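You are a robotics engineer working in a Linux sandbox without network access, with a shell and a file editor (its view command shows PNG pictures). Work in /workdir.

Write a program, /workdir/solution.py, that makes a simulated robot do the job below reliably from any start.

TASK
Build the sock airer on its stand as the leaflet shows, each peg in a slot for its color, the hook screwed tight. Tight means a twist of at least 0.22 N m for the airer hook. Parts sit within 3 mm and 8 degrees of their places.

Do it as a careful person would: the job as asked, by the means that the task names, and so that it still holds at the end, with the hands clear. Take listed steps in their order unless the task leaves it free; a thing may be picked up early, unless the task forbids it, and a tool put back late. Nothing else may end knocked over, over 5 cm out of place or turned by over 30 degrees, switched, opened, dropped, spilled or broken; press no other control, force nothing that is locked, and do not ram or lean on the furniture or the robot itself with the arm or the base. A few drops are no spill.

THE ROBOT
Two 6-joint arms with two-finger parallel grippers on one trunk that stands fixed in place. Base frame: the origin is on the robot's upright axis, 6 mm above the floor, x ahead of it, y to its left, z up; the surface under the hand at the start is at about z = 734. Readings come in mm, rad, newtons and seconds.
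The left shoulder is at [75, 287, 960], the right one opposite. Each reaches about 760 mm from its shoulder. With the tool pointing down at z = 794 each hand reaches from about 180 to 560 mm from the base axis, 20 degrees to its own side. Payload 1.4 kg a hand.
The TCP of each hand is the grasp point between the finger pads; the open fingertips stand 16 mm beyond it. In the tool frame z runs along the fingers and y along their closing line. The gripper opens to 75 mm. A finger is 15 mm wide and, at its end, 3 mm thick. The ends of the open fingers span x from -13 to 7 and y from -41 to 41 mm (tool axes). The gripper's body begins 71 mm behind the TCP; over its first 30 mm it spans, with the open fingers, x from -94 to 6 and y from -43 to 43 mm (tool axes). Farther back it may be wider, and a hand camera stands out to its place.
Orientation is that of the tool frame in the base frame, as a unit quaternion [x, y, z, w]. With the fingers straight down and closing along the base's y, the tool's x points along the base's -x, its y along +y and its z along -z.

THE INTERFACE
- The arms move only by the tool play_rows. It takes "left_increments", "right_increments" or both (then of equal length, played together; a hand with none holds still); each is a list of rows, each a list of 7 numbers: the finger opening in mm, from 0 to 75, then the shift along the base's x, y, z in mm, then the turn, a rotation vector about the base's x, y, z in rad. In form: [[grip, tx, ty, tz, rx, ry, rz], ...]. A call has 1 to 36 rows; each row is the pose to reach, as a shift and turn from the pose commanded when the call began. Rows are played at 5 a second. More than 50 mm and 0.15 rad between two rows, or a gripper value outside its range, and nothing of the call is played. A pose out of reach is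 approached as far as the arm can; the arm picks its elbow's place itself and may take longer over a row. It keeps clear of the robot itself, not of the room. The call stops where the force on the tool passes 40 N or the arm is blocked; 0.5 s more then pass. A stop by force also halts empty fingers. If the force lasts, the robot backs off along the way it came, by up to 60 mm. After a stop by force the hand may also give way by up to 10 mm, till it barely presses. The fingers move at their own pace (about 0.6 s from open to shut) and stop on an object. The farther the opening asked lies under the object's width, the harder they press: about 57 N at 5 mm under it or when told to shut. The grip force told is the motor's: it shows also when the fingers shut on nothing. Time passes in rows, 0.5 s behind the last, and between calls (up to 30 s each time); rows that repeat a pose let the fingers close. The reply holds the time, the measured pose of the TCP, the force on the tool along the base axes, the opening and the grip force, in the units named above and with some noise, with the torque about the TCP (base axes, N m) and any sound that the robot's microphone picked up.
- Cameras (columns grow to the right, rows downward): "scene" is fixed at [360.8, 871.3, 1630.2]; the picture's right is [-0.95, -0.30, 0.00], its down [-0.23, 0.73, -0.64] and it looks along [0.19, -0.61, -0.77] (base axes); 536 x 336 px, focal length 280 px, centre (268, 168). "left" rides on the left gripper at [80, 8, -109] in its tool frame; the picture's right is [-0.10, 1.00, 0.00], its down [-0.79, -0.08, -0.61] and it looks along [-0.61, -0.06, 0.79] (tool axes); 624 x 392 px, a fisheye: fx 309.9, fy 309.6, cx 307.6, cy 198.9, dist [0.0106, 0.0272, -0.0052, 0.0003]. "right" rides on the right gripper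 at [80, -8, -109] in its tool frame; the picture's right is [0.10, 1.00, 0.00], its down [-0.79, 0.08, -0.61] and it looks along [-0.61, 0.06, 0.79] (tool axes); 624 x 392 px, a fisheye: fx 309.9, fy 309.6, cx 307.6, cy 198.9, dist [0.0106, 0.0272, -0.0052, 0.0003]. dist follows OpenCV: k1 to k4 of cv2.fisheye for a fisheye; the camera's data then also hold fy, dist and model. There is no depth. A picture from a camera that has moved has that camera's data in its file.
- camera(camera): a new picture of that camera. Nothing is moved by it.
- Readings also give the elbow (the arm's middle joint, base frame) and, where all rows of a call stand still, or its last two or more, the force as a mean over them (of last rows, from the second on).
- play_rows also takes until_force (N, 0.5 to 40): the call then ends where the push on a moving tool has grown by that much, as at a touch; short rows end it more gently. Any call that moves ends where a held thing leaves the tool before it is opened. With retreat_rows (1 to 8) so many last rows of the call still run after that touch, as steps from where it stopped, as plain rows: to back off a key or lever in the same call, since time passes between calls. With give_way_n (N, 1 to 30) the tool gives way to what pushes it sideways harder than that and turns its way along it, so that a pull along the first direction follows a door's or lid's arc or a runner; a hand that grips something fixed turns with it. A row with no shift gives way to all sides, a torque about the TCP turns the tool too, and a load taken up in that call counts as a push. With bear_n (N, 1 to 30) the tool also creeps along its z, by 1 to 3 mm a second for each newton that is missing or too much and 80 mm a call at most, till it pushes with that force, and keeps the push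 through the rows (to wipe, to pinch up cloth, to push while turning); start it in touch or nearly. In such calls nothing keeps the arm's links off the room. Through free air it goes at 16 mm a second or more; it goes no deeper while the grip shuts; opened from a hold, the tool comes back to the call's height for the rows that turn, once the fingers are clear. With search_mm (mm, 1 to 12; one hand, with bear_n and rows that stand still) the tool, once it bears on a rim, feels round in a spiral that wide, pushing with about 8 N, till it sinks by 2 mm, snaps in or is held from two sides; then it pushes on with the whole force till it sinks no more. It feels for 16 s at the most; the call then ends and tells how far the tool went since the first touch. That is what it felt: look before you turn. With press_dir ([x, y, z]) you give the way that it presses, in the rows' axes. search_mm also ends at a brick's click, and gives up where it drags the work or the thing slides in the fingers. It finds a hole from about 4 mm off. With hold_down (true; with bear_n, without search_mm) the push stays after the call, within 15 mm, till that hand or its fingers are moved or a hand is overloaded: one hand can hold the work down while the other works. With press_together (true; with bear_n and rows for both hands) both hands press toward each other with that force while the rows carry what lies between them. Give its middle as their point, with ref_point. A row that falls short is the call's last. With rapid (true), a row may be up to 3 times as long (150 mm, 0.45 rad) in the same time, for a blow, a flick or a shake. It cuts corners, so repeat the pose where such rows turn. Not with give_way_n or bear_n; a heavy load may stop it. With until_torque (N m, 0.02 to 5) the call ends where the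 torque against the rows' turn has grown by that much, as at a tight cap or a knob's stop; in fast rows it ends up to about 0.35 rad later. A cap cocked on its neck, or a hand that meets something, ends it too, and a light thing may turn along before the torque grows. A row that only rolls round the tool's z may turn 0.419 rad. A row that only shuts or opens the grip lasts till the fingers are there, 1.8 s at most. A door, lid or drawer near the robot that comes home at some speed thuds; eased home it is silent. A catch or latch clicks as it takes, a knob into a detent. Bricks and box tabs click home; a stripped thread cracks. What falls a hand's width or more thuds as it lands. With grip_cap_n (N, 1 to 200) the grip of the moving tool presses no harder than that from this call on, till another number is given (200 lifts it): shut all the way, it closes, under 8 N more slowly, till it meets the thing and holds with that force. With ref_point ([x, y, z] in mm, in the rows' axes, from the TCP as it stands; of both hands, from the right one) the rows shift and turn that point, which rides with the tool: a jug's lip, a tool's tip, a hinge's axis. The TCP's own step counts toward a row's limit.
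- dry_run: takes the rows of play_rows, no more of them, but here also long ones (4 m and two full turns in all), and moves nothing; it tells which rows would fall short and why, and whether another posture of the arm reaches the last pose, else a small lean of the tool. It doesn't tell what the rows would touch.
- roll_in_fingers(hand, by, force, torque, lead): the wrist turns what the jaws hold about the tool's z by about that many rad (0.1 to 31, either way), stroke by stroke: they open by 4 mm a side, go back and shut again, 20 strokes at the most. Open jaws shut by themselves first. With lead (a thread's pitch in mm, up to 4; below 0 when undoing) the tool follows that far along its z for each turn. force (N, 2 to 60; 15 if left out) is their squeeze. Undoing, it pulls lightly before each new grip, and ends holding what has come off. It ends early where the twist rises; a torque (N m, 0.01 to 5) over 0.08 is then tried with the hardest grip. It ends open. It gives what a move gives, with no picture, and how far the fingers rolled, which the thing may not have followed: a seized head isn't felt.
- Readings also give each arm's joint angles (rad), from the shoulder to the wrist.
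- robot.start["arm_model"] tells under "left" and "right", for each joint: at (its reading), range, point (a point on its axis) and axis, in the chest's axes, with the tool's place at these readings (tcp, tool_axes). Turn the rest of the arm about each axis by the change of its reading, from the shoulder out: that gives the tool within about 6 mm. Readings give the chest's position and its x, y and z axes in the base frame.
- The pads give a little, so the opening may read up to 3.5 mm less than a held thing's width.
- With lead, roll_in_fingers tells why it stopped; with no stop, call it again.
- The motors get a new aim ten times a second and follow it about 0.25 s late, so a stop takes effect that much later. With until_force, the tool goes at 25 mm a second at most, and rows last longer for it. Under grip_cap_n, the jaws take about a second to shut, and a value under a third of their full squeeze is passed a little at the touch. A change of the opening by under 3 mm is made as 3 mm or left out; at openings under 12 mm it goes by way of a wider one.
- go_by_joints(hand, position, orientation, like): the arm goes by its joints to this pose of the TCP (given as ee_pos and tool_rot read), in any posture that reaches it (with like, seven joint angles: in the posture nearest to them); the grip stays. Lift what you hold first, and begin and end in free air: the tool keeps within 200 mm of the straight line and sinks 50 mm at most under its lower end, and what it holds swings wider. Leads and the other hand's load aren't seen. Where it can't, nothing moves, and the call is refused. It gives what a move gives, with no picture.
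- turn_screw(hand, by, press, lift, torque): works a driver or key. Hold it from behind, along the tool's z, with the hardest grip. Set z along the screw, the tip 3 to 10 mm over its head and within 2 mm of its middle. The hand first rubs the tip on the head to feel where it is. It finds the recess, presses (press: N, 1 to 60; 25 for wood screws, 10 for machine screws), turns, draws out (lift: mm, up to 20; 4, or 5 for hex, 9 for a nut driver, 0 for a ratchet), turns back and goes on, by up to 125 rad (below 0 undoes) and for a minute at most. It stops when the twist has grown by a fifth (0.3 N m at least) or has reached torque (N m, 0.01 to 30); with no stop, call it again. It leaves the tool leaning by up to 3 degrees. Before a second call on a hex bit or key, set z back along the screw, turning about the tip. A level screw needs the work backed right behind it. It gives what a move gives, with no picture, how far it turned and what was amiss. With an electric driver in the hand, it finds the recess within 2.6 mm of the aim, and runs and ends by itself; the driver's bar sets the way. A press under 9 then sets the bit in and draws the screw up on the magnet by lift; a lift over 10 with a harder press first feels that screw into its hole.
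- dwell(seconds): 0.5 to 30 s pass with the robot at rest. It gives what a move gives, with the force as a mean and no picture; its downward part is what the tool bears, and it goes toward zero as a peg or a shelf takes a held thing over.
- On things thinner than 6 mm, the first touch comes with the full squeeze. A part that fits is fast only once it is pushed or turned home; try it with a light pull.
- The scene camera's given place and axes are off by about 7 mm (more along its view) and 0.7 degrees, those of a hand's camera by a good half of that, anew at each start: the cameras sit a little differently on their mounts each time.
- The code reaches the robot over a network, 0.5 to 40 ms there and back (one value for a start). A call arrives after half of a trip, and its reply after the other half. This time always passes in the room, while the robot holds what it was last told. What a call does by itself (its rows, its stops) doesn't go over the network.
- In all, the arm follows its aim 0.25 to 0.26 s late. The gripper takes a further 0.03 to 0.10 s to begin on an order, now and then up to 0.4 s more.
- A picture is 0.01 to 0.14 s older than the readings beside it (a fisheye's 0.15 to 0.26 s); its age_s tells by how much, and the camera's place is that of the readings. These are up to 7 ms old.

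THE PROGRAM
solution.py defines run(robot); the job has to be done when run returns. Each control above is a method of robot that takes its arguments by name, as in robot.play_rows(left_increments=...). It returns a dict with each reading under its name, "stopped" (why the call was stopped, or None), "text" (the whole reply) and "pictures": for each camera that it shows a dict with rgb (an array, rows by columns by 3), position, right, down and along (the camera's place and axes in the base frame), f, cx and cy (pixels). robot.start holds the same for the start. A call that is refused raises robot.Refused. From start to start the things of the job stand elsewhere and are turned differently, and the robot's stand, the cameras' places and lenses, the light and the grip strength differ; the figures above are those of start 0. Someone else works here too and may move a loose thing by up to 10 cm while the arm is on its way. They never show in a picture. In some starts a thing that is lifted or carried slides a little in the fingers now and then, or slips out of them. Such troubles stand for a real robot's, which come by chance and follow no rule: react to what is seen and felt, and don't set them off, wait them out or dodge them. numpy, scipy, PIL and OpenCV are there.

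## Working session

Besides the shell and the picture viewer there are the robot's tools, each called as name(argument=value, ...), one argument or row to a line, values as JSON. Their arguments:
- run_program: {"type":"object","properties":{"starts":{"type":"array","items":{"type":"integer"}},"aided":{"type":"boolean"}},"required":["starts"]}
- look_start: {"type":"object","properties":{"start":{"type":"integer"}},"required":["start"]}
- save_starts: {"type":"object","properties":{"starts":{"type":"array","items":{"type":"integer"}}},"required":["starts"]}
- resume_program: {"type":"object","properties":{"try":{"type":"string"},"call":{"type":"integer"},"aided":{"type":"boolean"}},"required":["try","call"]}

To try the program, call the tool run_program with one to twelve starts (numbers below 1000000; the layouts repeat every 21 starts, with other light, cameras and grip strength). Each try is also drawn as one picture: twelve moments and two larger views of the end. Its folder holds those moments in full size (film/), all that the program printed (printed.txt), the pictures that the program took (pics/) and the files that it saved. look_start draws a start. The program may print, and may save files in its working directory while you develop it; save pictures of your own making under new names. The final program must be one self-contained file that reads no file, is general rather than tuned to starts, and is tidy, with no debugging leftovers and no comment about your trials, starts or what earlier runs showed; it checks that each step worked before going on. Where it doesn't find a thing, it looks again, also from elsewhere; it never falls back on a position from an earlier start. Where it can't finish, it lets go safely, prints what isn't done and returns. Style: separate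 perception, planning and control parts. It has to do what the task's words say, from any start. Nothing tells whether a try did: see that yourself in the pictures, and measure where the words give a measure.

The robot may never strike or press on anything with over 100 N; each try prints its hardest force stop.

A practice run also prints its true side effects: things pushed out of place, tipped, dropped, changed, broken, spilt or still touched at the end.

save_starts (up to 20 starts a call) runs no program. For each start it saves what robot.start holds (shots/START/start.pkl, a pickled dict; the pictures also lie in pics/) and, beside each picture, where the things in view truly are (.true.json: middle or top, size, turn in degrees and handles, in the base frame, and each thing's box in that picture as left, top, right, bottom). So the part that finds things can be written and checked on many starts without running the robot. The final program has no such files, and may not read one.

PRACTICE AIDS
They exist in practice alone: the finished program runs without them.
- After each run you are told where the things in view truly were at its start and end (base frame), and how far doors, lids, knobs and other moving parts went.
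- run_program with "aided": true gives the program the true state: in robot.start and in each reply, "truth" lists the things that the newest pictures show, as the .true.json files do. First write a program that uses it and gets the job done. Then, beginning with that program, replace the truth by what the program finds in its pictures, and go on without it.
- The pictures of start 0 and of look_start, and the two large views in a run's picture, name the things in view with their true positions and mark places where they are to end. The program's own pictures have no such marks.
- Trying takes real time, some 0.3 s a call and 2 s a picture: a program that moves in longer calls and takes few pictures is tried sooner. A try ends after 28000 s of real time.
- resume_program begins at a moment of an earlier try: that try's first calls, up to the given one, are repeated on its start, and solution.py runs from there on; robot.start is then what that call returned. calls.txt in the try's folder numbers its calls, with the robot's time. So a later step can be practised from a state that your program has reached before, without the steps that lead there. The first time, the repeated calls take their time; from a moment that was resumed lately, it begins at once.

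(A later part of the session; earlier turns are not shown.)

```bash
cd /workdir && cat src/h_grasps.py
```

```text
# =============================================================================
# Planning 2: ways to hold a part, and which of them take it from where it is to where it belongs.
# =============================================================================

JAW_PLAY, HOOK_PLAY, HOVER = 12.0, 30.0, 22.0
TIP_REACH, TIP_HALF_WIDTH, MOST_TILT = 15.5, 6.0, 64
HANDY_REACH, FINGER_REACH, PUSH_LENGTHS = 440.0, 740.0, (35, 70, 120)
REGRASP_COST, OVERHANG_COST, MISHAP_COST, TILTED_TURN_COST, MOST_LEGS = 3.0, 5.0, 0.7, 7.0, 4


@dataclass
class Grasps:
    """Tool poses in the part's frame, what speaks against each, and the part's width between the pads."""
    tools: np.ndarray
    costs: np.ndarray
    widths: np.ndarray
    upright_only: np.ndarray

    @staticmethod
    def of(found, upright_only=()):
        every = [*upright_only, *found]
        return Grasps(*(np.array([one[k] for one in every]) for k in range(3)), np.arange(len(every)) < len(upright_only))


def pinches(point, closing, width, rooms, cost=0.0, step=4):
    """Pinches about a point, tilted about the closing line. For each (up, room), the tips stay within that room under the point."""
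    up = unit(rooms[0][0] - closing * (closing @ rooms[0][0]))
    for y, tilt in itertools.product((closing, -closing), np.arange(-MOST_TILT, MOST_TILT + 1, step) * DEG):
        r = np.c_[np.cross(y, -up), y, -up] @ rot(Y * tilt)
        backs = [TIP_REACH + (TIP_HALF_WIDTH * abs(way @ r[:, 0]) - room) / -(way @ r[:, 2]) for way, room in rooms if way @ r[:, 2] < -0.4]
        yield pose(point - max([3.0, *backs]) * r[:, 2], r), cost + 0.8 * (tilt + 10 * DEG) ** 2, width


def pinches_of(shape, scale, up):
    """How a part can be pinched while this direction of its frame points up."""
    found = []
    if shape is HOOK:
        point, width, on_face = scale * Z * KNOB_HEIGHT / 2, 1.93 * scale * KNOB_RADIUS, (Z, scale * KNOB_HEIGHT / 2 - 3)
        if up[2] > UPRIGHT:
            for closing in ring(1, 0)[2:5]:
                found += pinches(point, closing, width, [on_face])
        else:
            for lean in (0, -15 * DEG, 15 * DEG):
                room = scale * KNOB_RADIUS - 5 - 20 * abs(lean)
                found += pinches(point, rot(Z * lean) @ unit(np.cross(up, Z)), width, [(up, room), on_face], 3 * abs(lean))
            found += pinches(scale * Z * KNOB_TOP / 2 + 9 * unit(up * (1, 1, 0)), Z, scale * KNOB_TOP, [(up, 4.5)], 0.8)
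    elif shape in PEGS.values():
        size = scale * np.array(CAP)
        for k, closing in enumerate((X, Y)):
            if abs(up[k]) < 0.75:
                rooms = [(up, size[1 - k] / 2 - 2)] * int(up[2] < UPRIGHT) + [(Z, size[2] / 2 - 3.5)]
                found += pinches(Z * size[2] / 2, closing, size[k], rooms, cost=1 - k)
    elif abs(up[1]) < up[2]:
        size = scale * (shape.bounds[0, 1] - shape.bounds[0, 0])
        for x in np.linspace(9 - size[0] / 2, size[0] / 2 - 9, 2 * round(size[0] / 30) + 1):
            found += pinches(np.array([x, 0, size[2] / 2]), Y, size[1], [(up, size[2] / 2 - 2)], (x / 110) ** 2, 8)
    alone = Space(-np.inf, [(shape, np.eye(4), scale)], fixtures=())
    return [one for one in found if alone.clearance(one[0], gripper_balls(one[2] + JAW_PLAY)) > 1.5]


@dataclass(eq=False)
class Station:
    """Where a part is taken or let go."""
    parent: object  # None is the table; an arm already holds the part
    local: np.ndarray
    place: np.ndarray
    depth: float = 0.0  # over which pins or a slot guide the part
    cost: float = 0.0
    play: float = JAW_PLAY
    body: Body = None
    turn: float = 0.0  # that the part has to be given there, clockwise
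    rest: np.ndarray = None  # where it comes to rest on its parent
    push: object = None  # the first of the pushes that get it there
    righted: np.ndarray = None  # where it stands after being let go leaning

    @property
    def lift(self):
        return self.depth + HOVER

    def tools(self, grasps, which, step):
        """The tool's poses for some of the grasps, over the part's turn."""
        turned = [nudged(self.place, np.r_[0, 0, 0, -Z * turn]) for turn in np.linspace(0, self.turn, 1 + math.ceil(self.turn / step))]
        tools = np.array(turned)[:, None] @ grasps.tools[which]
        return tools if self.righted is None else np.where(grasps.upright_only[which, None, None], self.righted @ grasps.tools[which], tools)


@dataclass
class Leg:
    arm: Arm
    grasp: np.ndarray
    width: float
    source: Station
    goal: Station


def strain(arm, tools, reserve=1.0):
    """What speaks against these tool poses; infinite out of reach. The reserve is for a part that shifts in the fingers."""
    q = arm.readings_for(tools, 1)
    slack, lean = arm.slack(q), np.abs(q[..., 4] - math.pi / 2)
    wrist, room = np.linalg.norm((arm.chain(q)[..., 3, :] - arm.foot)[..., :2], axis=-1), np.zeros(slack.shape)
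    room[slack > 0] = arm.self_room(q[slack > 0])
    cost = 2 * np.maximum(0, 0.9 - q[..., 2]) + 3 * np.maximum(0, 0.25 - slack) + 0.3 * lean ** 2 + 3 * np.maximum(0, lean - 1)
    within = (slack > 0.02 + 0.04 * reserve) & (q[..., 2] > ELBOW_BENT + 0.12 * reserve) & (wrist > 170) & (room > 17 + 8 * reserve)
    return np.where(within, cost + 0.04 * np.maximum(0, 60 - room), np.inf)


def room_for(space, arm, gap, tool, lift):
    """The gripper's clearance at a pose and straight above it. The fingertips may come a little closer."""
    balls = gripper_balls(gap, arm.sign)
    tips = balls[:, 2] > 8
    room = space.clearance(tool, balls[tips]) + 1
    for height in np.linspace(0, lift, 2 + int(lift / 25)):
        if room > 0:
            room = min(room, space.clearance(shifted(tool, Z * height), balls[~tips]))
    return room


def cheapest_chain(table, first, between, last, direct):
    """The cost and the (station, way, station) legs of the best chain in a table of costs by station and way of holding."""
    rows, arrived, trail, best = first, np.zeros(len(first)), [], (np.inf, [])
    for _ in range(MOST_LEGS):
        options = arrived[:, None] + table[rows]
        holding, origin = options.min(0), rows[options.argmin(0)]
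        ends = holding + table[last]
        if ends.min() < best[0] and (trail or direct):
            goal, way = np.unravel_index(ends.argmin(), ends.shape)
            legs = [(origin[way], way, last[goal])]
            for earlier_origin, ways in trail[::-1]:
                way = ways[legs[0][0] - between[0]]
                legs.insert(0, (earlier_origin[way], way, legs[0][0]))
            best = ends.min(), legs
        if not len(between) or best[0] < holding.min() + REGRASP_COST:
            break
        options = holding + table[between]
        trail.append((origin, options.argmin(1)))
        rows, arrived = between, options.min(1) + REGRASP_COST
    return best


def cost_table(arms, grasps, space, stations, reserve):
    """What speaks against each way of holding at each station, as far as that can be told without looking for collisions."""
    balls = gripper_balls(grasps.widths.min() + JAW_PLAY)[-40:]
    heights = np.array([apply(tool, balls[:, :3]) for tool in grasps.tools])
    table = np.full((len(stations), len(arms), len(grasps.tools)), np.inf)
    for rows, station in zip(table, stations):
        up = station.place[2]
        fit = ((heights @ up[:3] + up[3] - balls[:, 3]).min(1) > space.floor) & ~(grasps.upright_only & (up[2] < UPRIGHT))
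        if station.turn:
            fit &= -grasps.tools[:, 2, 2] > math.cos(MOST_TILT * DEG)
        tools = station.tools(grasps, fit, 1.1)
        costs = grasps.costs[fit] / 2 + station.cost + MISHAP_COST * space.risk(tools[0]) ** 2
        costs += TILTED_TURN_COST * (1 + tools[0, :, 2, 2]) * (station.turn > 0)
        tools = np.r_[tools, shifted(tools[:1], Z * station.lift)]
        rows[:, fit] = [strain(arm, tools, reserve).max(0) + costs for arm in arms]
    return table.reshape(len(stations), -1)


def plan_route(arms, grasps, space, sources, goals, stops=(), later_space=None, reserve=1.0):
    """The cost and the legs of the best way from a source to a goal, by way of stops where needed.

    A source on an arm is held with the last of the grasps.
    With a later space, the part has to go to a stop first, and all but its first pick-up has to fit into that space.
    """
    if not goals or not sources or not len(grasps.tools):
        return np.inf, []
    stations, count, checked = [*sources, *goals, *stops], len(grasps.tools), set()
    first, last, between = np.split(np.arange(len(stations)), [len(sources), len(sources) + len(goals)])
    reserve *= not isinstance(sources[0].parent, Arm)
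    table = cost_table(arms, grasps, space, stations, reserve)
    if not reserve:
        way = (arms.index(sources[0].parent) + 1) * count - 1
        table[0], table[0, way] = np.inf, 0
        checked.add((0, way))
    while True:
        cost, legs = cheapest_chain(table, first, between, last, direct=not later_space)
        unchecked = {(k, way) for a, way, b in legs for k in (a, b)} - checked
        if not unchecked:
            return cost, [Leg(arms[way // count], grasps.tools[way % count], grasps.widths[way % count], stations[a], stations[b])
                          for a, way, b in legs]
        checked |= unchecked
        for k, way in unchecked:
            station, (arm, grasp) = stations[k], divmod(way, count)
            room = functools.partial(room_for, space if k in first else later_space or space, arms[arm])
            tools, gap = station.tools(grasps, [grasp], 0.3)[:, 0], grasps.widths[grasp] + station.play
            least = min(room(gap, tool, station.lift) for tool in tools)
            if k in last and least > 0:
                least = min(least, room(grasps.widths[grasp] + 4, tools[0], station.lift))
            cost = 0.12 * max(0, 10 - least) + OVERHANG_COST * (room(gap, tools[0], 130) < min(2, least - 2))
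            table[k, way] += cost if least > 3 * reserve - 1 else np.inf


def plan_strokes(arms, space, centre, scale):
    """For the knob of a hook at this place: the arm, the grasp and the run of yaws that turn it farthest at one go."""
    yaws, best = np.arange(0, 360, 6) * DEG, (-np.inf, None)
    for arm, (grasp, cost, width) in itertools.product(arms, pinches_of(HOOK, scale, Z)):
        if grasp[1, 1] < 0.99:
            continue
        tools = poses(centre, turns(2, yaws)) @ grasp
        free = strain(arm, tools) < 1.45
        free[free] = [room_for(space, arm, width + HOOK_PLAY, tool, 0) > 2 for tool in tools[free]]
        runs = [np.argmin(np.r_[np.roll(free, -k), False]) for k in range(len(yaws))]
        k = np.argmax(runs)
        span = (runs[k] - 1) * yaws[1]
        if span > 0.6 and min(span, math.pi) - cost > best[0]:
            spare = max(0, span - math.pi - 0.2) / 2
            best = min(span, math.pi) - cost, (arm, grasp, width, yaws[k] + spare, yaws[k] + span - spare)
    return best[1]


def plan_touch(arms, space, points, way, beside=None):
    """The arm and the pose in which shut fingers best touch one of the points from above and can follow a way from there.

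    What is in the space `beside` has to be missed only at the start.
    """
    pitch, lean, roll = grid(np.arange(-32, 65, 6) * DEG, np.arange(-30, 31, 15) * DEG, np.arange(-90, 91, 45) * DEG)
    options = []
    for arm, (rank, point) in itertools.product(arms, enumerate(points)):
        r = turns(2, math.atan2(*(point - arm.foot)[1::-1])) @ turns(1, -pitch) @ turns(0, lean) @ turns(2, roll) @ DOWN
        tools = poses(point + np.outer(np.abs(r[:, 2]) @ (TIP_HALF_WIDTH, 2, 0), Z) - (TIP_REACH - 0.5) * r[..., 2], r)
        costs = strain(arm, shifted(tools, np.array([0 * Z, Z * HOVER, way, way + Z * HOVER])[:, None]), 0.5).max(0)
        costs += 0.15 * rank + 1 + r[:, 2, 2] + 0.2 * np.abs(roll) + 0.3 * space.risk(tools)
        options += [(cost, arm, tool) for cost, tool in zip(costs, tools) if np.isfinite(cost)]
    for _, arm, tool in sorted(options, key=lambda option: option[0]):
        balls = gripper_balls(0, arm.sign)
        path = shifted(tool, np.r_[np.linspace(way, 0 * Z, 2 + int(norm(way) / 20)), [Z * HOVER, way + Z * HOVER]])
        if all(space.clearance(one, balls[balls[:, 2] < 3]) > 3.5 for one in path) and not (beside and beside.clearance(tool, balls) < -2.5):
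            return arm, tool
    return None


def free_places(top, room, balls, attitudes, arms, count):
    """Poses for a part on the table, picked from all over the cells that have room and are in easy reach; with each, the room it leaves."""
    rng = np.random.default_rng(0)
    handy = [np.abs(np.linalg.norm(top.xy - arm.foot[:2], axis=-1) - HANDY_REACH) < 190 for arm in arms]
    cells = np.argwhere((room > 30) & np.any(handy, 0))
    if not len(cells):
        return []
    centres = top.xy[tuple(cells[rng.integers(len(cells), size=60 * count)].T)]
    places = (poses(np.c_[centres, np.zeros(len(centres))], turns(2, rng.uniform(0, 2 * math.pi, len(centres))))
              @ np.array(attitudes)[rng.integers(len(attitudes), size=len(centres))])
    points = np.einsum('nij,kj->nki', places[:, :2, :3], balls[:, :3]) + places[:, None, :2, 3]
    left = room[top.cells(points @ (1, 1j))].min(1)
    return [(places[k], left[k]) for k in np.flatnonzero(left >= 18)[:count]]


@dataclass
class Push:
    """A fingertip's way over the table from where it meets a part, and the part's pose after it."""
    contact: np.ndarray
    way: np.ndarray
    place: np.ndarray
    in_loop: bool = False
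    touch: tuple = None  # the arm and the tool's first pose


def pushes(filling, place, floor, room_at, step=5):
    """The pushes that there is room for, with places in the table's plane as complex numbers. Pushed off its middle, a part turns."""
    points = apply(place, filling) @ (1, 1j, 0)
    middle = points.mean()
    points = points - middle
    gyration, needed, rows = np.abs(points).mean() ** 2, np.minimum(room_at(middle + points[::5]) - 3, 12), []
    for normal in np.exp(0.5j * np.angle((points ** 2).mean())) * 1j ** np.arange(4):
        depth, half = (points / -normal).real.max(), (points / normal).imag.max()
        for offset, slant in grid(half * np.linspace(-0.85, 0.85, 7) if half > 25 else [0], (0, -0.4, 0.4) if depth < 20 else [0]).T:
            rows.append((normal, normal * np.exp(1j * slant), middle + 1j * normal * offset, depth / math.cos(slant), half))
    normal, way, start, depth, half = np.array(rows).T
    centre, turn, free = middle, 0.0, True
    for length in range(step, max(PUSH_LENGTHS) + 1, step):
        facing = normal * np.exp(1j * turn)
        lever, move = ((start + length * way - centre) / facing).imag, step * way / facing
        ahead = move.real * gyration / (gyration + lever ** 2)
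        centre, turn = centre + facing * (ahead + 1j * np.clip(move.imag, -ahead / 2, ahead / 2)), turn - ahead * lever / gyration
        free &= (np.abs(lever) < half.real) & (room_at(centre[:, None] + np.outer(np.exp(1j * turn), points[::5])) > needed).all(1)
        for k in np.flatnonzero(free) if length in PUSH_LENGTHS else ():
            contact, shift, before, after = (np.array([z.real, z.imag, 0])
                                             for z in (start[k] - depth[k] * way[k], length * way[k], middle, centre[k]))
            yield Push(contact + Z * floor, shift, flat_pose(after, turn[k]) @ shifted(place, -before))


def tows(place, scale, floor, room_at):
    """The ways in which a fingertip in the lying hook's loop can draw it along. The knob trails behind."""
    loop, knob = (apply(place, Z * scale * height) * (1, 1, 0) + Z * floor for height in (LOOP_HEIGHT, KNOB_TOP / 2))
    for way in np.vstack([ring(length, 0) for length in PUSH_LENGTHS]):
        rooms = room_at(np.linspace([loop, knob], [loop + way, knob + way], 8) @ (1, 1j, 0))
        if (rooms > np.minimum(rooms[0] - 3, 30)).all():
            turn = np.angle((loop + way - knob) @ (1, 1j, 0) / ((loop - knob) @ (1, 1j, 0)))
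            yield Push(loop, way, flat_pose(loop + way, turn) @ shifted(place, -loop), in_loop=True)


def push_routes(arms, space, solid, room_at, moves, most=130):
    """(cost, pose, first push) for places that a part can be pushed to in so many moves, the most promising first."""
    def distance(point):
        return min(norm((point - arm.foot)[:2]) for arm in arms)

    def drawback(route):
        points = apply(route[1], filling[::10])
        return route[0] + abs(distance(points.mean(0)) - HANDY_REACH) / 20 - np.minimum(room_at(points @ (1, 1j, 0)), 80).mean() / 10

    def touch_for(push):
        if push.in_loop:
            return plan_touch(arms, space, [push.contact], push.way)
        starts = [push.contact + Z * up - back * unit(push.way) for up in heights for back in (9, 17, 28)]
        return plan_touch(arms, space, starts, push.way, Space(-np.inf, [solid], fixtures=()))

    shape, place, scale = solid
    filling, routes, frontier, seen = scale * shape.filling(), [], [(0.0, place, None)], set()
    has_loop = shape is HOOK and place[2, 2] < UPRIGHT
    heights = scale * np.array((8, 14, 19) if has_loop else (5,) if shape is HOOK else (0,))
    for _ in range(moves):
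        fresh = []
        for cost, start, first in frontier:
            for push in (*(tows(start, scale, space.floor, room_at) if has_loop else ()), *pushes(filling, start, space.floor, room_at)):
                cell = tuple((difference(push.place, place) / (25, 25, 1, 1, 1, 0.3)).round())
                if cell in seen or distance(push.contact) > FINGER_REACH:
                    continue
                push.touch = first.touch if first else touch_for(push)
                if push.touch:
                    seen.add(cell)
                    effort = 0.8 * (not push.in_loop) + norm(push.way) / 150 + (0 if first else space.risk(push.touch[1]))
                    fresh.append((cost + effort, push.place, first or push))
        frontier = sorted(fresh, key=drawback)[:most]
        routes += frontier
    return sorted(routes, key=drawback)
```

```bash
cd /workdir && cat src/l_worker.py
```

```text
# =============================================================================
# The worker: takes, puts, slides and turns one part, looking before and after each step.
# =============================================================================

SLIP = sigmas(2, 0.3, 2, 0.7, 2.5, 0.7)
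SLIPS = [pose((x, 0, z), rot(Y * pitch * DEG)) for x, z, pitch in np.c_[grid((0, -6, 6, -13, 13), (0, 6, -6), (0, -9, 9, -20, 20)),
                                                                      grid([0], [0], [*range(30, 100, 10), *range(-90, -20, 10)])].T]
KNOB_SLIPS = [pose((0.8 * way, 0, 0.6 * way)) for way in (-4, 4, -8, 8, -12, 12)]  # its outline shows only those across the line of sight
FRAME_PLAY = {SPINE: sigmas(0.5, 0.5, 0.7, 1.2, 0.6, 0.5), BAR: sigmas(0.3, 0.3, 0.3, 0.3, 0.6, 1.0), COVER: sigmas(0.3, 0.3, 0.3, 0.3, 0.2, 0.4)}
SQUEEZE, SLIP_PIXELS, FEW_EDGES = 8.0, 1.0, 10
SEAT_TOLERANCE = 2.5
PRIDE_ALLOWED = (-np.inf, 1.5, SEAT_TOLERANCE)  # for a peg that has been pushed home never, once and more often
LOOSE_LENGTH = 16.0  # of a peg, that goes into a slot before the fit gets snug
TIGHT_TWISTS = (0.48, 0.45, 0.42)  # N m, less after the knob has slipped; well over what is asked, as the reading is rough
HOLDING_STIFFNESS = 0.6  # N per mm


class Worker(Scout):
    def __init__(self, robot):
        super().__init__(robot)
        self.pushes, self.knob_slips = collections.Counter(), 0

    def is_home(self, peg):
        return self.pride(peg) < PRIDE_ALLOWED[min(self.pushes[peg], 2)]

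    def looseness(self, body):
        """How a body may have shifted since it was last touched."""
        if isinstance(body.parent, Arm):
            return np.sqrt(np.kron(np.eye(2), body.local[:3, :3] ** 2) @ SLIP ** 2)
        return body.sigma / 4

    def expect(self, hand, body, share=None):
        """Looks whether a body still lies where it was, unless it is hidden. Where little of it shows, this share of its edges will do."""
        self.world.loosen(body, self.looseness(body))
        if not self.observe(hand, body) and self.edge_count(hand.view, body) > FEW_EDGES:
            support = hand.view.support.get(body, Support())
            if not share or support.share < share and support.count > 20:
                self.world.lose(body)
                raise Trouble(f'the {body.name} is not where it was')

    def check_grip(self, hand, toward=None):
        """Looks how the part sits in the fingers now, and at the body that it is to go on."""
        world, body = self.world, hand.held
        self.observe(hand, *filter(None, [toward]))
        view, before = hand.view, world.save()
        edges = view.picture.predict_edges(world.camera(view), world.solid(body), [world.solid(body)])
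        still = self.try_place(body, hand.arm, hand.first_hold, self.looseness(body), [view])
        if not still.good:
            world.restore(before)
            places = [(0, hand.arm, slip @ hand.first_hold, self.looseness(body)) for slip in (KNOB_SLIPS if body is self.hook else SLIPS)]
            self.adopt_best(body, places, [view], least=still.share + 0.3)
        moved = np.abs(world.residuals(view, body, edges)[0]).max(initial=0)
        note('    grip', still.good, '%.1f px' % moved, difference(body.local, hand.first_hold) / np.r_[1, 1, 1, DEG, DEG, DEG], '%.2f' % still.share)
        if moved < SLIP_PIXELS:
            world.restore(before)
        elif moved > 6 * SLIP_PIXELS:
            hand.first_hold = body.local

    def shake_frame(self):
        """Allows for the play in the frame after it has been touched."""
        for body in filter(self.knows, self.strips):
            if body.root is self.stand:
                self.world.loosen(body, FRAME_PLAY[body.shape])

    def reach_round(self, hand, body, target, gap):
        """Brings the open fingers down round a body. The function `target` gives the tool's pose anew after each look."""
        hand.grip = min(FULL_GAP, gap)
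        self.go(hand, hand.arm.readings_for(shifted(target(), Z * (HOVER + 8))))
        self.expect(hand, body, 0.35 if body.parent else None)
        hand.move_to(shifted(target(), 14 * Z))
        hand.settle(shifted(target(), 14 * Z), 1.5, 3)
        hand.nudge(difference(shifted(target(), Z), hand.tool), 7)
        self.expect(hand, body, 0.3)
        if not hand.settle(target(), 1.0):
            raise Trouble(f'the fingers did not get round the {body.name}')

    def take(self, hand, leg):
        world, source = self.world, leg.source
        body = source.body

        def target():
            return world.pose_of(body) @ leg.grasp

        self.reach_round(hand, body, target, leg.width + source.play)
        hand.set_grip(leg.width - SQUEEZE)
        if abs(hand.gap - leg.width + 1) > 4:
            hand.set_grip(leg.width + source.play)
            hand.rise(HOVER + 8)
            world.lose(body)
            raise Trouble(f'the {body.name} is not between the fingers')
        off = difference(inv(hand.tool) @ target(), np.eye(4)) * (1, 0, 1, 0, 1, 0)
        world.attach(body, hand.arm, nudged(np.eye(4), off) @ inv(leg.grasp), np.zeros(6))
        hand.held, hand.held_width, hand.planned, hand.first_hold = body, hand.gap, leg.grasp, body.local
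        self.pushes[body] = 0
        hand.rise(source.lift)
        self.check_grip(hand)

    def look_past(self, hand, goal):
        """Looks at a goal from both sides, where the held part hides less of it."""
        tool = self.over(hand, goal, goal.lift)
        for side in (1, -1):
            q = hand.arm.readings_for(shifted(tool, side * 50 * tool[:3, 1] + 10 * Z))
            if hand.arm.slack(q) > 0.03 and self.space().clearance(hand.arm.true_tool(q), self.balls(hand)) > 12:
                self.go(hand, q)
                self.check_grip(hand, goal.parent)

    def over(self, hand, goal, height=0.0):
        """The tool's pose that holds its part so high over a goal."""
        return shifted(self.world.placed(goal.parent, goal.local), Z * height) @ hand.hold

    def lower(self, hand, goal, push, enough=0.0):
        foot = apply(hand.held.local, Z * hand.held.shape.low[2] * self.world.scale)
        return hand.lower(self.over(hand, goal), foot, goal.depth, push, enough)

    def put(self, hand, goal):
        body = hand.held
        finish = self.lay_down if not goal.parent else self.start_thread if goal.turn else self.plug_in if body in self.pegs else self.set_on_pins
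        for attempt in range(4):
            if goal.parent and (attempt or body.shape in (SPINE, COVER)):
                self.look_past(hand, goal)
            self.go(hand, hand.arm.readings_for(self.over(hand, goal, goal.lift)))
            self.check_grip(hand, goal.parent)
            hand.move_to(self.over(hand, goal, goal.depth + 10))
            if goal.parent:
                self.check_grip(hand, goal.parent)
                if all(other is body for other in hand.view.support):
                    raise Trouble(f'the place for the {body.name} is not in sight')
            if finish(hand, goal):
                return
            hand.press(0.0)
            hand.move_to(self.over(hand, goal, goal.lift), -1.0)
            self.shake_frame()
        raise Trouble(f'the {body.name} does not go into its place')

    def lay_down(self, hand, goal):
        self.lower(hand, goal, 3.0)
        hand.press(1.5)
        self.check_grip(hand)
        note('laid off', difference(self.world.pose_of(hand.held), goal.place) / np.r_[1, 1, 1, DEG, DEG, DEG])
        return hand.tool[2, 3] < self.over(hand, goal, 6 if hand.held in self.strips else 12)[2, 3]

    def set_on_pins(self, hand, goal):
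        left, before = self.lower(hand, goal, 6.0), np.inf
        while SEAT_TOLERANCE < left < before - 4:
            note('blocked %.1f' % left)
            self.check_grip(hand)
            hand.rub(self.over(hand, goal), 2.0, 5.0)
            hand.press(3.0)
            left, before = self.lower(hand, goal, 8.0), left
        hand.press(1.5)
        self.check_grip(hand)
        note('left %.1f' % left, 'off', difference(self.world.pose_of(hand.held), goal.place) / np.r_[1, 1, 1, DEG, DEG, DEG])
        return hand.tool[2, 3] < self.over(hand, goal, SEAT_TOLERANCE)[2, 3]

    def plug_in(self, hand, goal):
        def enters():
            hand.move_to(self.over(hand, goal, goal.depth - LOOSE_LENGTH), 0.5, 4.0)
            note('entry %.1f' % (hand.tool - self.over(hand, goal, goal.depth))[2, 3], (hand.tool - self.over(hand, goal))[:2, 3])
            return hand.tool[2, 3] < self.over(hand, goal, goal.depth - 0.55 * LOOSE_LENGTH)[2, 3]

        self.lower(hand, goal, 2.5, goal.depth - 2)
        if not enters():
            hand.rub(self.over(hand, goal), 1.2, 3.5)
            if not enters():
                return False
        cap_to_slot = (self.world.placed(goal.parent, goal.local) - self.over(hand, goal) @ hand.held.local)[:3, 3]
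        part_way = goal.local is not goal.rest
        home = shifted(self.over(hand, goal), cap_to_slot / (1 + part_way))
        try:
            hand.push_home(home, goal.depth - LOOSE_LENGTH, part_way)
            self.pushes[hand.held] += not part_way
            note('left %.1f at %.1f N' % ((hand.tool - home)[2, 3], hand.push))
        except Trouble:
            if not hand.held:
                raise
        hand.press(1.0)
        return (hand.tool - home)[2, 3] < goal.depth - LOOSE_LENGTH

    def start_thread(self, hand, goal):
        self.lower(hand, goal, 3.0)
        hand.rub(self.over(hand, goal), 1.5, 2.0)
        note('rubbed', (hand.tool - self.over(hand, goal))[:3, 3])
        self.turn_knob(hand, goal.turn, 3.0)
        hand.press(1.5)
        note('turned', (self.world.pose_of(hand.held) - goal.place)[:3, 3])
        return hand.is_caught()

    def let_go(self, hand, goal):
        world, body = self.world, hand.held
        local, hand.held = world.local_to(goal.parent, world.pose_of(body)), None
        if goal.turn:
            world.attach(body, goal.parent, flat_pose(goal.local[:3, 3], yaw_of(local)), ON_STUD)
        elif goal.parent:
            world.attach(body, goal.parent, goal.rest, SEATED if goal.depth else ON_TABLE)
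        else:
            world.attach(body, None, settled(body.shape, world.scale, local), ON_TABLE if body in self.strips else ROLLED_ABOUT)
        hand.set_grip(hand.held_width + goal.play)
        hand.rise(HOVER + 8)
        self.confirm(hand, body)
        if body is self.hook and not goal.parent:
            self.look_again(body)

    def confirm(self, hand, body):
        """Looks whether a part that was let go lies where it should; a peg may stand proud of its slot."""
        def shows_in(views):
            return self.adopt_best(body, [(0, *place)], views) if slot is None else self.find_in_slot(body, place[0], slot, views)

        world, point, place = self.world, self.world.pose_of(body)[:3, 3], (body.parent, body.local, body.sigma)
        slot = self.slot_of(body) if body in self.pegs and body.parent else None
        if body.root is self.stand:
            self.shake_frame()
        self.observe(hand, *filter(None, [body.parent]), without=body)
        world.lose(body)
        if not (shows_in([hand.view]) or shows_in(self.look_around(point, 2))):
            raise Trouble(f'the {body.name} did not stay where it was put')
        note('seat', difference(body.local, place[1]) / np.r_[1, 1, 1, DEG, DEG, DEG])

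    def touch(self, body, arm, tool, push):
        """Sets shut fingers down on or beside a body, and returns the hand."""
        hand, local = self.hands[arm], inv(self.world.pose_of(body)) @ tool
        hand.grip = 0.0
        self.go(hand, arm.readings_for(shifted(tool, Z * HOVER)))
        self.expect(hand, body, 0.45)
        hand.lower(pose((self.world.pose_of(body) @ local)[:3, 3], tool[:3, :3]), Z * TIP_REACH, 0, push)
        return hand

    def shove(self, body, push):
        """Pushes a part over the table with the fingertips, and looks where it has got to."""
        world, hand = self.world, self.hands[push.touch[0]]
        if self.space().clearance(hand.tool, self.balls(hand)) < 30:
            self.park(hand)  # or the fingers might shut on what they have just let go
        self.mishaps.append(push.touch[1])
        on_table = push.in_loop or body is not self.hook
        self.touch(body, *push.touch, 2.5 * on_table)
        end = shifted(hand.tool, (push.contact + push.way - apply(hand.tool, Z * TIP_REACH)) * (1, 1, 0))
        hand.move_to(end, 2.0 * on_table, 7.0)
        hand.move_to(shifted(end, Z * HOVER - 8 * unit(push.way)))
        world.attach(body, None, world.local_to(None, push.place), body.sigma)
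        self.look_again(body)

    def press_home(self, peg):
        def cap_at(local):
            return apply(self.world.placed(peg.parent, local), Z * CAP[2] * self.world.scale)

        self.pushes[peg] += 1
        cap, slot = cap_at(peg.local), self.slot_of(peg)
        plan = plan_touch(list(self.hands), self.space([peg]), [cap], cap_at(slot) - cap)
        if not plan:
            raise Stuck('no hand can press the peg home')
        self.mishaps.append(plan[1])
        hand = self.touch(peg, *plan, 3.0)
        hand.bear_down(shifted(plan[1], cap_at(slot) - cap))
        hand.rise(HOVER + 8)
        self.confirm(hand, peg)

    def guide(self, leg):
        """Shifts a part within its play, between fingers that just fit round it."""
        hand, body, goal = self.hands[leg.arm], leg.source.body, leg.goal

        def target():
            return self.world.placed(goal.parent, goal.local) @ leg.grasp

        self.reach_round(hand, body, target, leg.width + goal.play)
        hand.set_grip(leg.width + 0.5)
        hand.settle(target(), 0.4, 10)
        note('guided', difference(hand.tool, target())[:3], hand.gap - leg.width, hand.exerted)
        hand.press(0.0)
        hand.set_grip(leg.width + goal.play)
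        hand.rise(HOVER + 8)
        self.shake_frame()
        self.observe(hand, body)

    # ----- the hook on its stud

    def arc(self, tool, angle, step):
        """Poses of a tool that goes clockwise round the stud."""
        axis = pose(apply(self.world.pose_of(self.spine), Z * STUD_TOP))
        return [axis @ flat_pose((0, 0, 0), -a) @ inv(axis) @ tool for a in np.linspace(0, angle, 2 + int(abs(angle) / step))[1:]]

    def turn_knob(self, hand, angle, push):
        """Turns the held knob clockwise until it resists, by this angle at most."""
        hand.glide(self.arc(hand.tool, angle, 0.04), push, until_torque=0.2)

    def tighten(self, hand, angle, width):
        """Turns the held knob on bit by bit, by this angle at most. Tells whether the twist has got high enough."""
        twists, wanted = [0.0] * 3, TIGHT_TWISTS[min(self.knob_slips, len(TIGHT_TWISTS) - 1)]
        for tool in self.arc(hand.tool, angle, 0.03):
            astray = (hand.tool - tool)[:3, 3] * (1, 1, 0)
            if norm(astray) > 8 or hand.gap < width - 5:
                self.knob_slips += int(max(twists) > 0.75 * wanted)
                raise Trouble('the knob has worked its way out of the fingers')
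            hand.glide([tool], 2.0, -np.mean(twists[-3:]), -HOLDING_STIFFNESS * astray)
            twists.append(hand.twist)
            note('   twist %.2f' % hand.twist, hand.gap, difference(hand.tool, tool) / np.r_[1, 1, 1, DEG, DEG, DEG])
            if np.mean(twists[-3:]) > wanted and min(twists[-3:]) > 0.75 * wanted:
                return True
        return False

    def sight_hook(self, hand):
        """From one side the loop looks like its mirror image, so that a single view serves only to keep track of it."""
        self.observe(hand, without=self.hook)
        self.find_on_stud([hand.view], 12)

    def look_round_hook(self):
        self.shake_frame()
        if not self.find_on_stud(self.look_around(apply(self.world.pose_of(self.hook), Z * KNOB_TOP), 3, 200)):
            self.world.lose(self.hook)
            raise Trouble('the hook does not show on the stud')

    @contextlib.contextmanager
    def holding_knob(self, hand, grasp, width, first, last):
        """Holds the knob at the first yaw of a run that has the loop between the pads. Gives a function for the clockwise turn to the run's end."""
        world, hook, middle = self.world, self.hook, (first + last) / 2

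        def target(yaw, height):
            return flat_pose(world.pose_of(hook)[:3, 3] + Z * height, yaw) @ grasp

        def now():
            return middle + wrap(yaw_of(hand.tool @ inv(grasp)) - middle)

        yaws = first + np.sign(last - first) * np.arange(0, abs(last - first) - 0.35, 0.02)
        start = yaws[np.argmax(np.abs(wrap(yaws - yaw_of(world.pose_of(hook)), math.pi)) < 42 * DEG)]
        hand.grip = width + HOOK_PLAY
        if norm(difference(hand.tool, target(now(), 0))) < 12:
            hand.glide(self.arc(target(now(), 4), now() - start, 0.1))
        else:
            self.go(hand, hand.arm.readings_for(target(start, HOVER)))
            self.sight_hook(hand)
            hand.move_to(target(start, 4))
        self.sight_hook(hand)
        hand.settle(target(start, 1.5), 1.3, 4)
        hand.set_grip(width - SQUEEZE)
        try:
            if hand.gap < width - 5:
                raise Trouble('the knob is not between the fingers')
            yield lambda: now() - last
            hand.press(0.5)
        finally:
            hook.local = hook.local @ flat_pose((0, 0, 0), now() - start)
            hand.set_grip(width + HOOK_PLAY)

    def stroke(self, hand, grasp, width, low, high):
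        """Screws the hook on as far as the hand gets at one go. Tells whether it is tight."""
        with self.holding_knob(hand, grasp, width, high, low) as left:
            self.turn_knob(hand, left(), 2.0)
            return left() > 0.22 and self.tighten(hand, min(left(), 0.9), width)

    def stroke_back(self, angle, hand, grasp, width, low, high):
        with self.holding_knob(hand, grasp, width, low, high) as left:
            hand.glide(self.arc(hand.tool, max(-angle, left()), 0.04), 2.0)
```

```bash
cd /workdir && cat src/d_pictures.py && sed -n 1,20p src/f_detect.py && grep -n "\.rgb\|\.light" src/*.py sol_full.py harness.py dbg.py
```

```text
# =============================================================================
# Perception 1: pictures, and the edges in them that a model of the scene predicts.
# =============================================================================

# Colours of top faces against a white table, by material.
COLOURS = np.array([(1.0, 1.0, 1.0), (0.98, 0.84, 0.52), (0.56, 0.37, 0.24), (0.40, 0.41, 0.47), (0.7, 0.7, 0.7),
                    (1.0, 0.88, 0.33), (0.26, 0.45, 0.80), (0.76, 0.22, 0.18), (0.36, 0.68, 0.43)])
GAMMA = 1.7
SIDE_SHADE = 0.68
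LIGHTNESS_WEIGHT = 0.55


def features(rgb):
    """Log lightness, yellowness and redness."""
    r, g, b = np.moveaxis(np.maximum(rgb, 0) + 0.05, -1, 0)
    return np.stack([LIGHTNESS_WEIGHT * np.log((r + g + b) / 3), np.log((r + g) / (2 * b)), np.log(r / g)], -1)


class Lens:
    def __init__(self, data):
        self.f = np.array([data['f'], data.get('fy', data['f'])])
        self.centre = np.array([data['cx'], data['cy']])
        self.k = np.array(data['dist'])
        self.size = np.array(data['rgb'].shape[1::-1])

    def bend(self, t):
        k, t2 = self.k, t * t
        return (t * (1 + t2 * (k[0] + t2 * (k[1] + t2 * (k[2] + t2 * k[3])))),
                1 + t2 * (3 * k[0] + t2 * (5 * k[1] + t2 * (7 * k[2] + 9 * t2 * k[3]))))

    def project(self, p):
        r = np.hypot(p[..., 0], p[..., 1]) + 1e-9
        return self.centre + self.f * p[..., :2] * (self.bend(np.arctan2(r, p[..., 2]))[0] / r)[..., None]

    def jacobian(self, p):
        """Pixels per mm along the camera's axes: (n, 2, 3)."""
        return np.stack([self.project(p + 0.05 * e) - self.project(p - 0.05 * e) for e in np.eye(3)], -1) * 10

    def rays(self, uv):
        xy = (np.asarray(uv, float) - self.centre) / self.f
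        r = np.linalg.norm(xy, axis=-1) + 1e-9
        t = r.copy()
        for _ in range(5):
            value, slope = self.bend(t)
            t = t - (value - r) / slope
        return np.concatenate([xy * (np.sin(t) / r)[..., None], np.cos(t)[..., None]], -1)


def cast(solids, origin, rays):
    """First hits of rays on (shape, pose, scale) solids: distance, material, how far the face looks up."""
    depth = np.full(len(rays), np.inf)
    material = np.full(len(rays), TABLE)
    up = np.ones(len(rays))
    for shape, t, scale in solids:
        o = (origin - t[:3, 3]) @ t[:3, :3] / scale
        d = rays @ t[:3, :3] / scale + 1e-12
        a, b = (shape.low - o) / d, (shape.high - o) / d
        near = np.flatnonzero(np.maximum(np.minimum(a, b).max(1), 0) < np.maximum(a, b).min(1))
        if not len(near):
            continue
        normals = shape.planes[..., :3]
        rate = np.einsum('skc,nc->nsk', normals, d[near]) + 1e-12
        crossing = -(normals @ o + shape.planes[..., 3]) / rate
        entries = np.where(rate < 0, crossing, -np.inf)
        enter = entries.max(2)
        enter[(enter > np.where(rate > 0, crossing, np.inf).min(2)) | (enter < 0)] = np.inf
        rows, piece = np.arange(len(near)), enter.argmin(1)
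        closer = enter[rows, piece] < depth[near]
        rows, piece, near = rows[closer], piece[closer], near[closer]
        depth[near], material[near] = enter[rows, piece], shape.material[piece]
        up[near] = np.abs(normals[piece, entries[rows, piece].argmax(1)] @ t[2, :3])
    return depth, material, up


@dataclass
class Edges:
    """Edge samples of one body in one picture. Point and tangent are in the body's frame."""
    point: np.ndarray
    tangent: np.ndarray
    pixel: np.ndarray
    normal: np.ndarray
    rounding: np.ndarray
    contrast: np.ndarray

    def pick(self, keep):
        return Edges(*(values[keep] for values in vars(self).values()))


class Picture:
    def __init__(self, data, mount, gap):
        self.lens = Lens(data)
        rgb = data['rgb'].astype(np.float32)
        self.mask_gripper(mount, gap)
        some = rgb[::4, ::4][self.free[::4, ::4]]
        paleness = some.min(1)
        low, high = np.percentile(paleness, (65, 95))
        self.rgb = rgb / np.median(some[(paleness >= low) & (paleness <= high)], axis=0).astype(np.float32)
        self.light = self.rgb ** GAMMA
        self.features = features(cv2.GaussianBlur(self.rgb, (0, 0), 0.6)).astype(np.float32)

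    def mask_gripper(self, mount, gap, margin=2):
        width, height = self.lens.size
        hidden = np.zeros((height, width), np.uint8)
        rail = self.lens.project(apply(inv(mount), np.linspace((8, -64, -59), (8, 64, -59), 12)))
        outlines = [self.lens.project(apply(inv(mount), finger_outline(side, gap))) for side in (-1, 1)]
        for outline in outlines + [np.r_[rail, [(rail[-1, 0], height), (rail[0, 0], height)]]]:
            cv2.fillPoly(hidden, [outline.round().astype(np.int32)], 1)
        v, u = np.mgrid[:height, :width]
        in_lens = np.hypot(u - self.lens.centre[0], v - self.lens.centre[1]) < 1.12 * self.lens.f[0]
        self.free = in_lens & (cv2.dilate(hidden, np.ones((2 * margin + 1,) * 2, np.uint8)) == 0)

    def is_free(self, uv):
        inside = np.all((uv > 2) & (uv < self.lens.size - 3), axis=-1)
        u, v = np.moveaxis(np.where(inside[..., None], uv, 0).round().astype(int), -1, 0)
        return inside & self.free[v, u]

    @staticmethod
    def sample(image, uv):
        return cv2.remap(image, uv.astype(np.float32), None, cv2.INTER_LINEAR, borderMode=cv2.BORDER_REPLICATE)

    def predict_edges(self, camera, solid, solids):
        """The edges of a body that show from this camera pose, with the contrast to expect across them."""
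        shape, t, scale = solid
        e = shape.edges
        to_camera = inv(camera) @ t
        p = apply(to_camera, e[:, :3] * scale)
        tangent, face_a, face_b = (e[:, k:k + 3] @ to_camera[:3, :3].T for k in (3, 6, 9))
        view = unit(p)
        front_a, front_b = -(face_a * view).sum(1), -(face_b * view).sum(1)
        is_hole, radius = e[:, 12] < 0, np.maximum(e[:, 12], 0)
        crease = (front_a > 0) & (front_b > 0)
        keep = np.where(is_hole, front_a > 0.25, np.maximum(front_a, front_b) > 0.02) & ~(crease & (radius > 0))
        keep &= (view[:, 2] > 0.3) & (np.abs((tangent * view).sum(1)) < 0.97) & self.is_free(self.lens.project(p))
        index = np.flatnonzero(keep)
        p, tangent, face_a, face_b, view, is_hole, radius = (
            v[index] for v in (p, tangent, face_a, face_b, view, is_hole, radius))
        across = unit(np.cross(tangent, view))
        across *= np.where((across * (face_a + face_b)).sum(1) < 0, -1, 1)[:, None]
        jacobian = self.lens.jacobian(p)
        along = unit(np.einsum('nij,nj->ni', jacobian, tangent))
        normal = np.c_[-along[:, 1], along[:, 0]]
        gain = np.einsum('ni,nij,nj->n', normal, jacobian, across)
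        normal *= np.sign(gain)[:, None]
        rounding = np.abs(gain) * radius * scale
        pixel = self.lens.project(p) + normal * rounding[:, None]

        distance = np.linalg.norm(p, axis=1)
        offsets = np.stack([-1.6 - 0.5 * rounding, 1.6 + 0.5 * rounding, 0 * rounding - 0.05], 1)
        rays = self.lens.rays(pixel[:, None] + offsets[..., None] * normal[:, None]).reshape(-1, 3)
        depth, material, up = (v.reshape(-1, 3) for v in cast(solids, camera[:3, 3], rays @ camera[:3, :3].T))
        colour = COLOURS[material[:, :2]] * (SIDE_SHADE + (1 - SIDE_SHADE) * up[:, :2])[..., None]
        contrast = features(colour[:, 1]) - features(colour[:, 0])
        inward = np.sign(np.einsum('ni,nij,nj->n', normal, jacobian, face_b))
        contrast[is_hole] = np.outer(inward[is_hole], (-0.4, 0, 0))
        seen = (depth[:, 2] > distance - 2.5 - 3 * radius) & (depth[:, :2].min(1) > distance - 14)
        seen &= (material[:, :2] != STEEL).all(1) & (material[:, :2] == e[index, 13:14]).any(1)
        seen &= np.linalg.norm(contrast, axis=1) > 0.1
        return Edges(e[index, :3], e[index, 3:6], pixel, normal, rounding, contrast).pick(seen)

    def find_edges(self, edges, reach):
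        """Moves each predicted edge onto the best step of the expected kind within `reach` pixels."""
        if not len(edges.point):
            return edges
        steps = np.arange(-2 * int(reach + 3.5), 2 * int(reach + 3.5) + 1) / 2
        uv = edges.pixel[:, None] + steps[:, None] * edges.normal[:, None]
        size = np.linalg.norm(edges.contrast, axis=1)
        profile = np.einsum('nkc,nc->nk', self.sample(self.features, uv), edges.contrast / size[:, None])
        rise = np.zeros_like(profile)
        rise[:, 2:-2] = (profile[:, 4:] - profile[:, :-4]) / size[:, None]
        peak = (rise >= np.roll(rise, 1, 1)) & (rise > np.roll(rise, -1, 1)) & (rise > 0.22) & (np.abs(steps) <= reach)
        score = np.where(peak & self.is_free(uv), np.minimum(rise, 0.8) * np.exp(-0.7 * (steps / reach) ** 2), 0)
        best = score.argmax(1)
        found = score.max(1) > 0
        edges, offset = edges.pick(found), steps[best[found]]
        if not len(offset):
            return edges
        near = np.arange(-4, 5) / 2
        for _ in range(2):
            rgb = self.sample(self.light, edges.pixel[:, None] + (offset[:, None] + near)[..., None] * edges.normal[:, None])
            step = rgb[:, -2:].mean(1) - rgb[:, :2].mean(1)
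            slope = np.maximum(np.einsum('nkc,nc->nk', np.diff(rgb, axis=1), step), 0) ** 2 + 1e-12
            offset = offset + slope @ (near[1:] - 0.25) / slope.sum(1)
        edges.pixel = edges.pixel + offset[:, None] * edges.normal
        return edges


# =============================================================================
# Perception 3: finding things of which nothing is known yet.
# =============================================================================

def colour_masks(picture):
    _, yellowness, redness = np.moveaxis(picture.features, -1, 0)
    bright = picture.rgb.max(2) > 0.25
    masks = {YELLOW: (yellowness > 0.3) & (redness < 0.25) & (redness > -0.08),
             BLUE: (yellowness < -0.27) & (redness < -0.12),
             RED: redness > 0.42,
             GREEN: (redness < -0.25) & (yellowness > -0.15)}
    return {colour: mask & picture.free & (bright | (colour == GREEN)) for colour, mask in masks.items()}


def blobs(picture, camera, height, colours, sizes, usable=True):
    """Patches of a colour whose size, at this height, is within the given range: colour, pixel, place."""
    found, masks = [], colour_masks(picture)
    for colour in colours:
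        mask = cv2.morphologyEx((masks[colour] & usable).astype(np.uint8), cv2.MORPH_OPEN, np.ones((3, 3), np.uint8))
        _, _, stats, centres = cv2.connectedComponentsWithStats(mask)
src/d_pictures.py:97:        self.rgb = rgb / np.median(some[(paleness >= low) & (paleness <= high)], axis=0).astype(np.float32)
src/d_pictures.py:98:        self.light = self.rgb ** GAMMA
src/d_pictures.py:99:        self.features = features(cv2.GaussianBlur(self.rgb, (0, 0), 0.6)).astype(np.float32)
src/d_pictures.py:179:            rgb = self.sample(self.light, edges.pixel[:, None] + (offset[:, None] + near)[..., None] * edges.normal[:, None])
src/f_detect.py:7:    bright = picture.rgb.max(2) > 0.25
dbg.py:26:        v=View(arm,Posture(arm.ik(t@inv(arm.camera_mount)),np.zeros(6),75),Picture(c,arm.mount(),75));v.rgb=c['rgb'];v.n=int(n);out.append(v)
```

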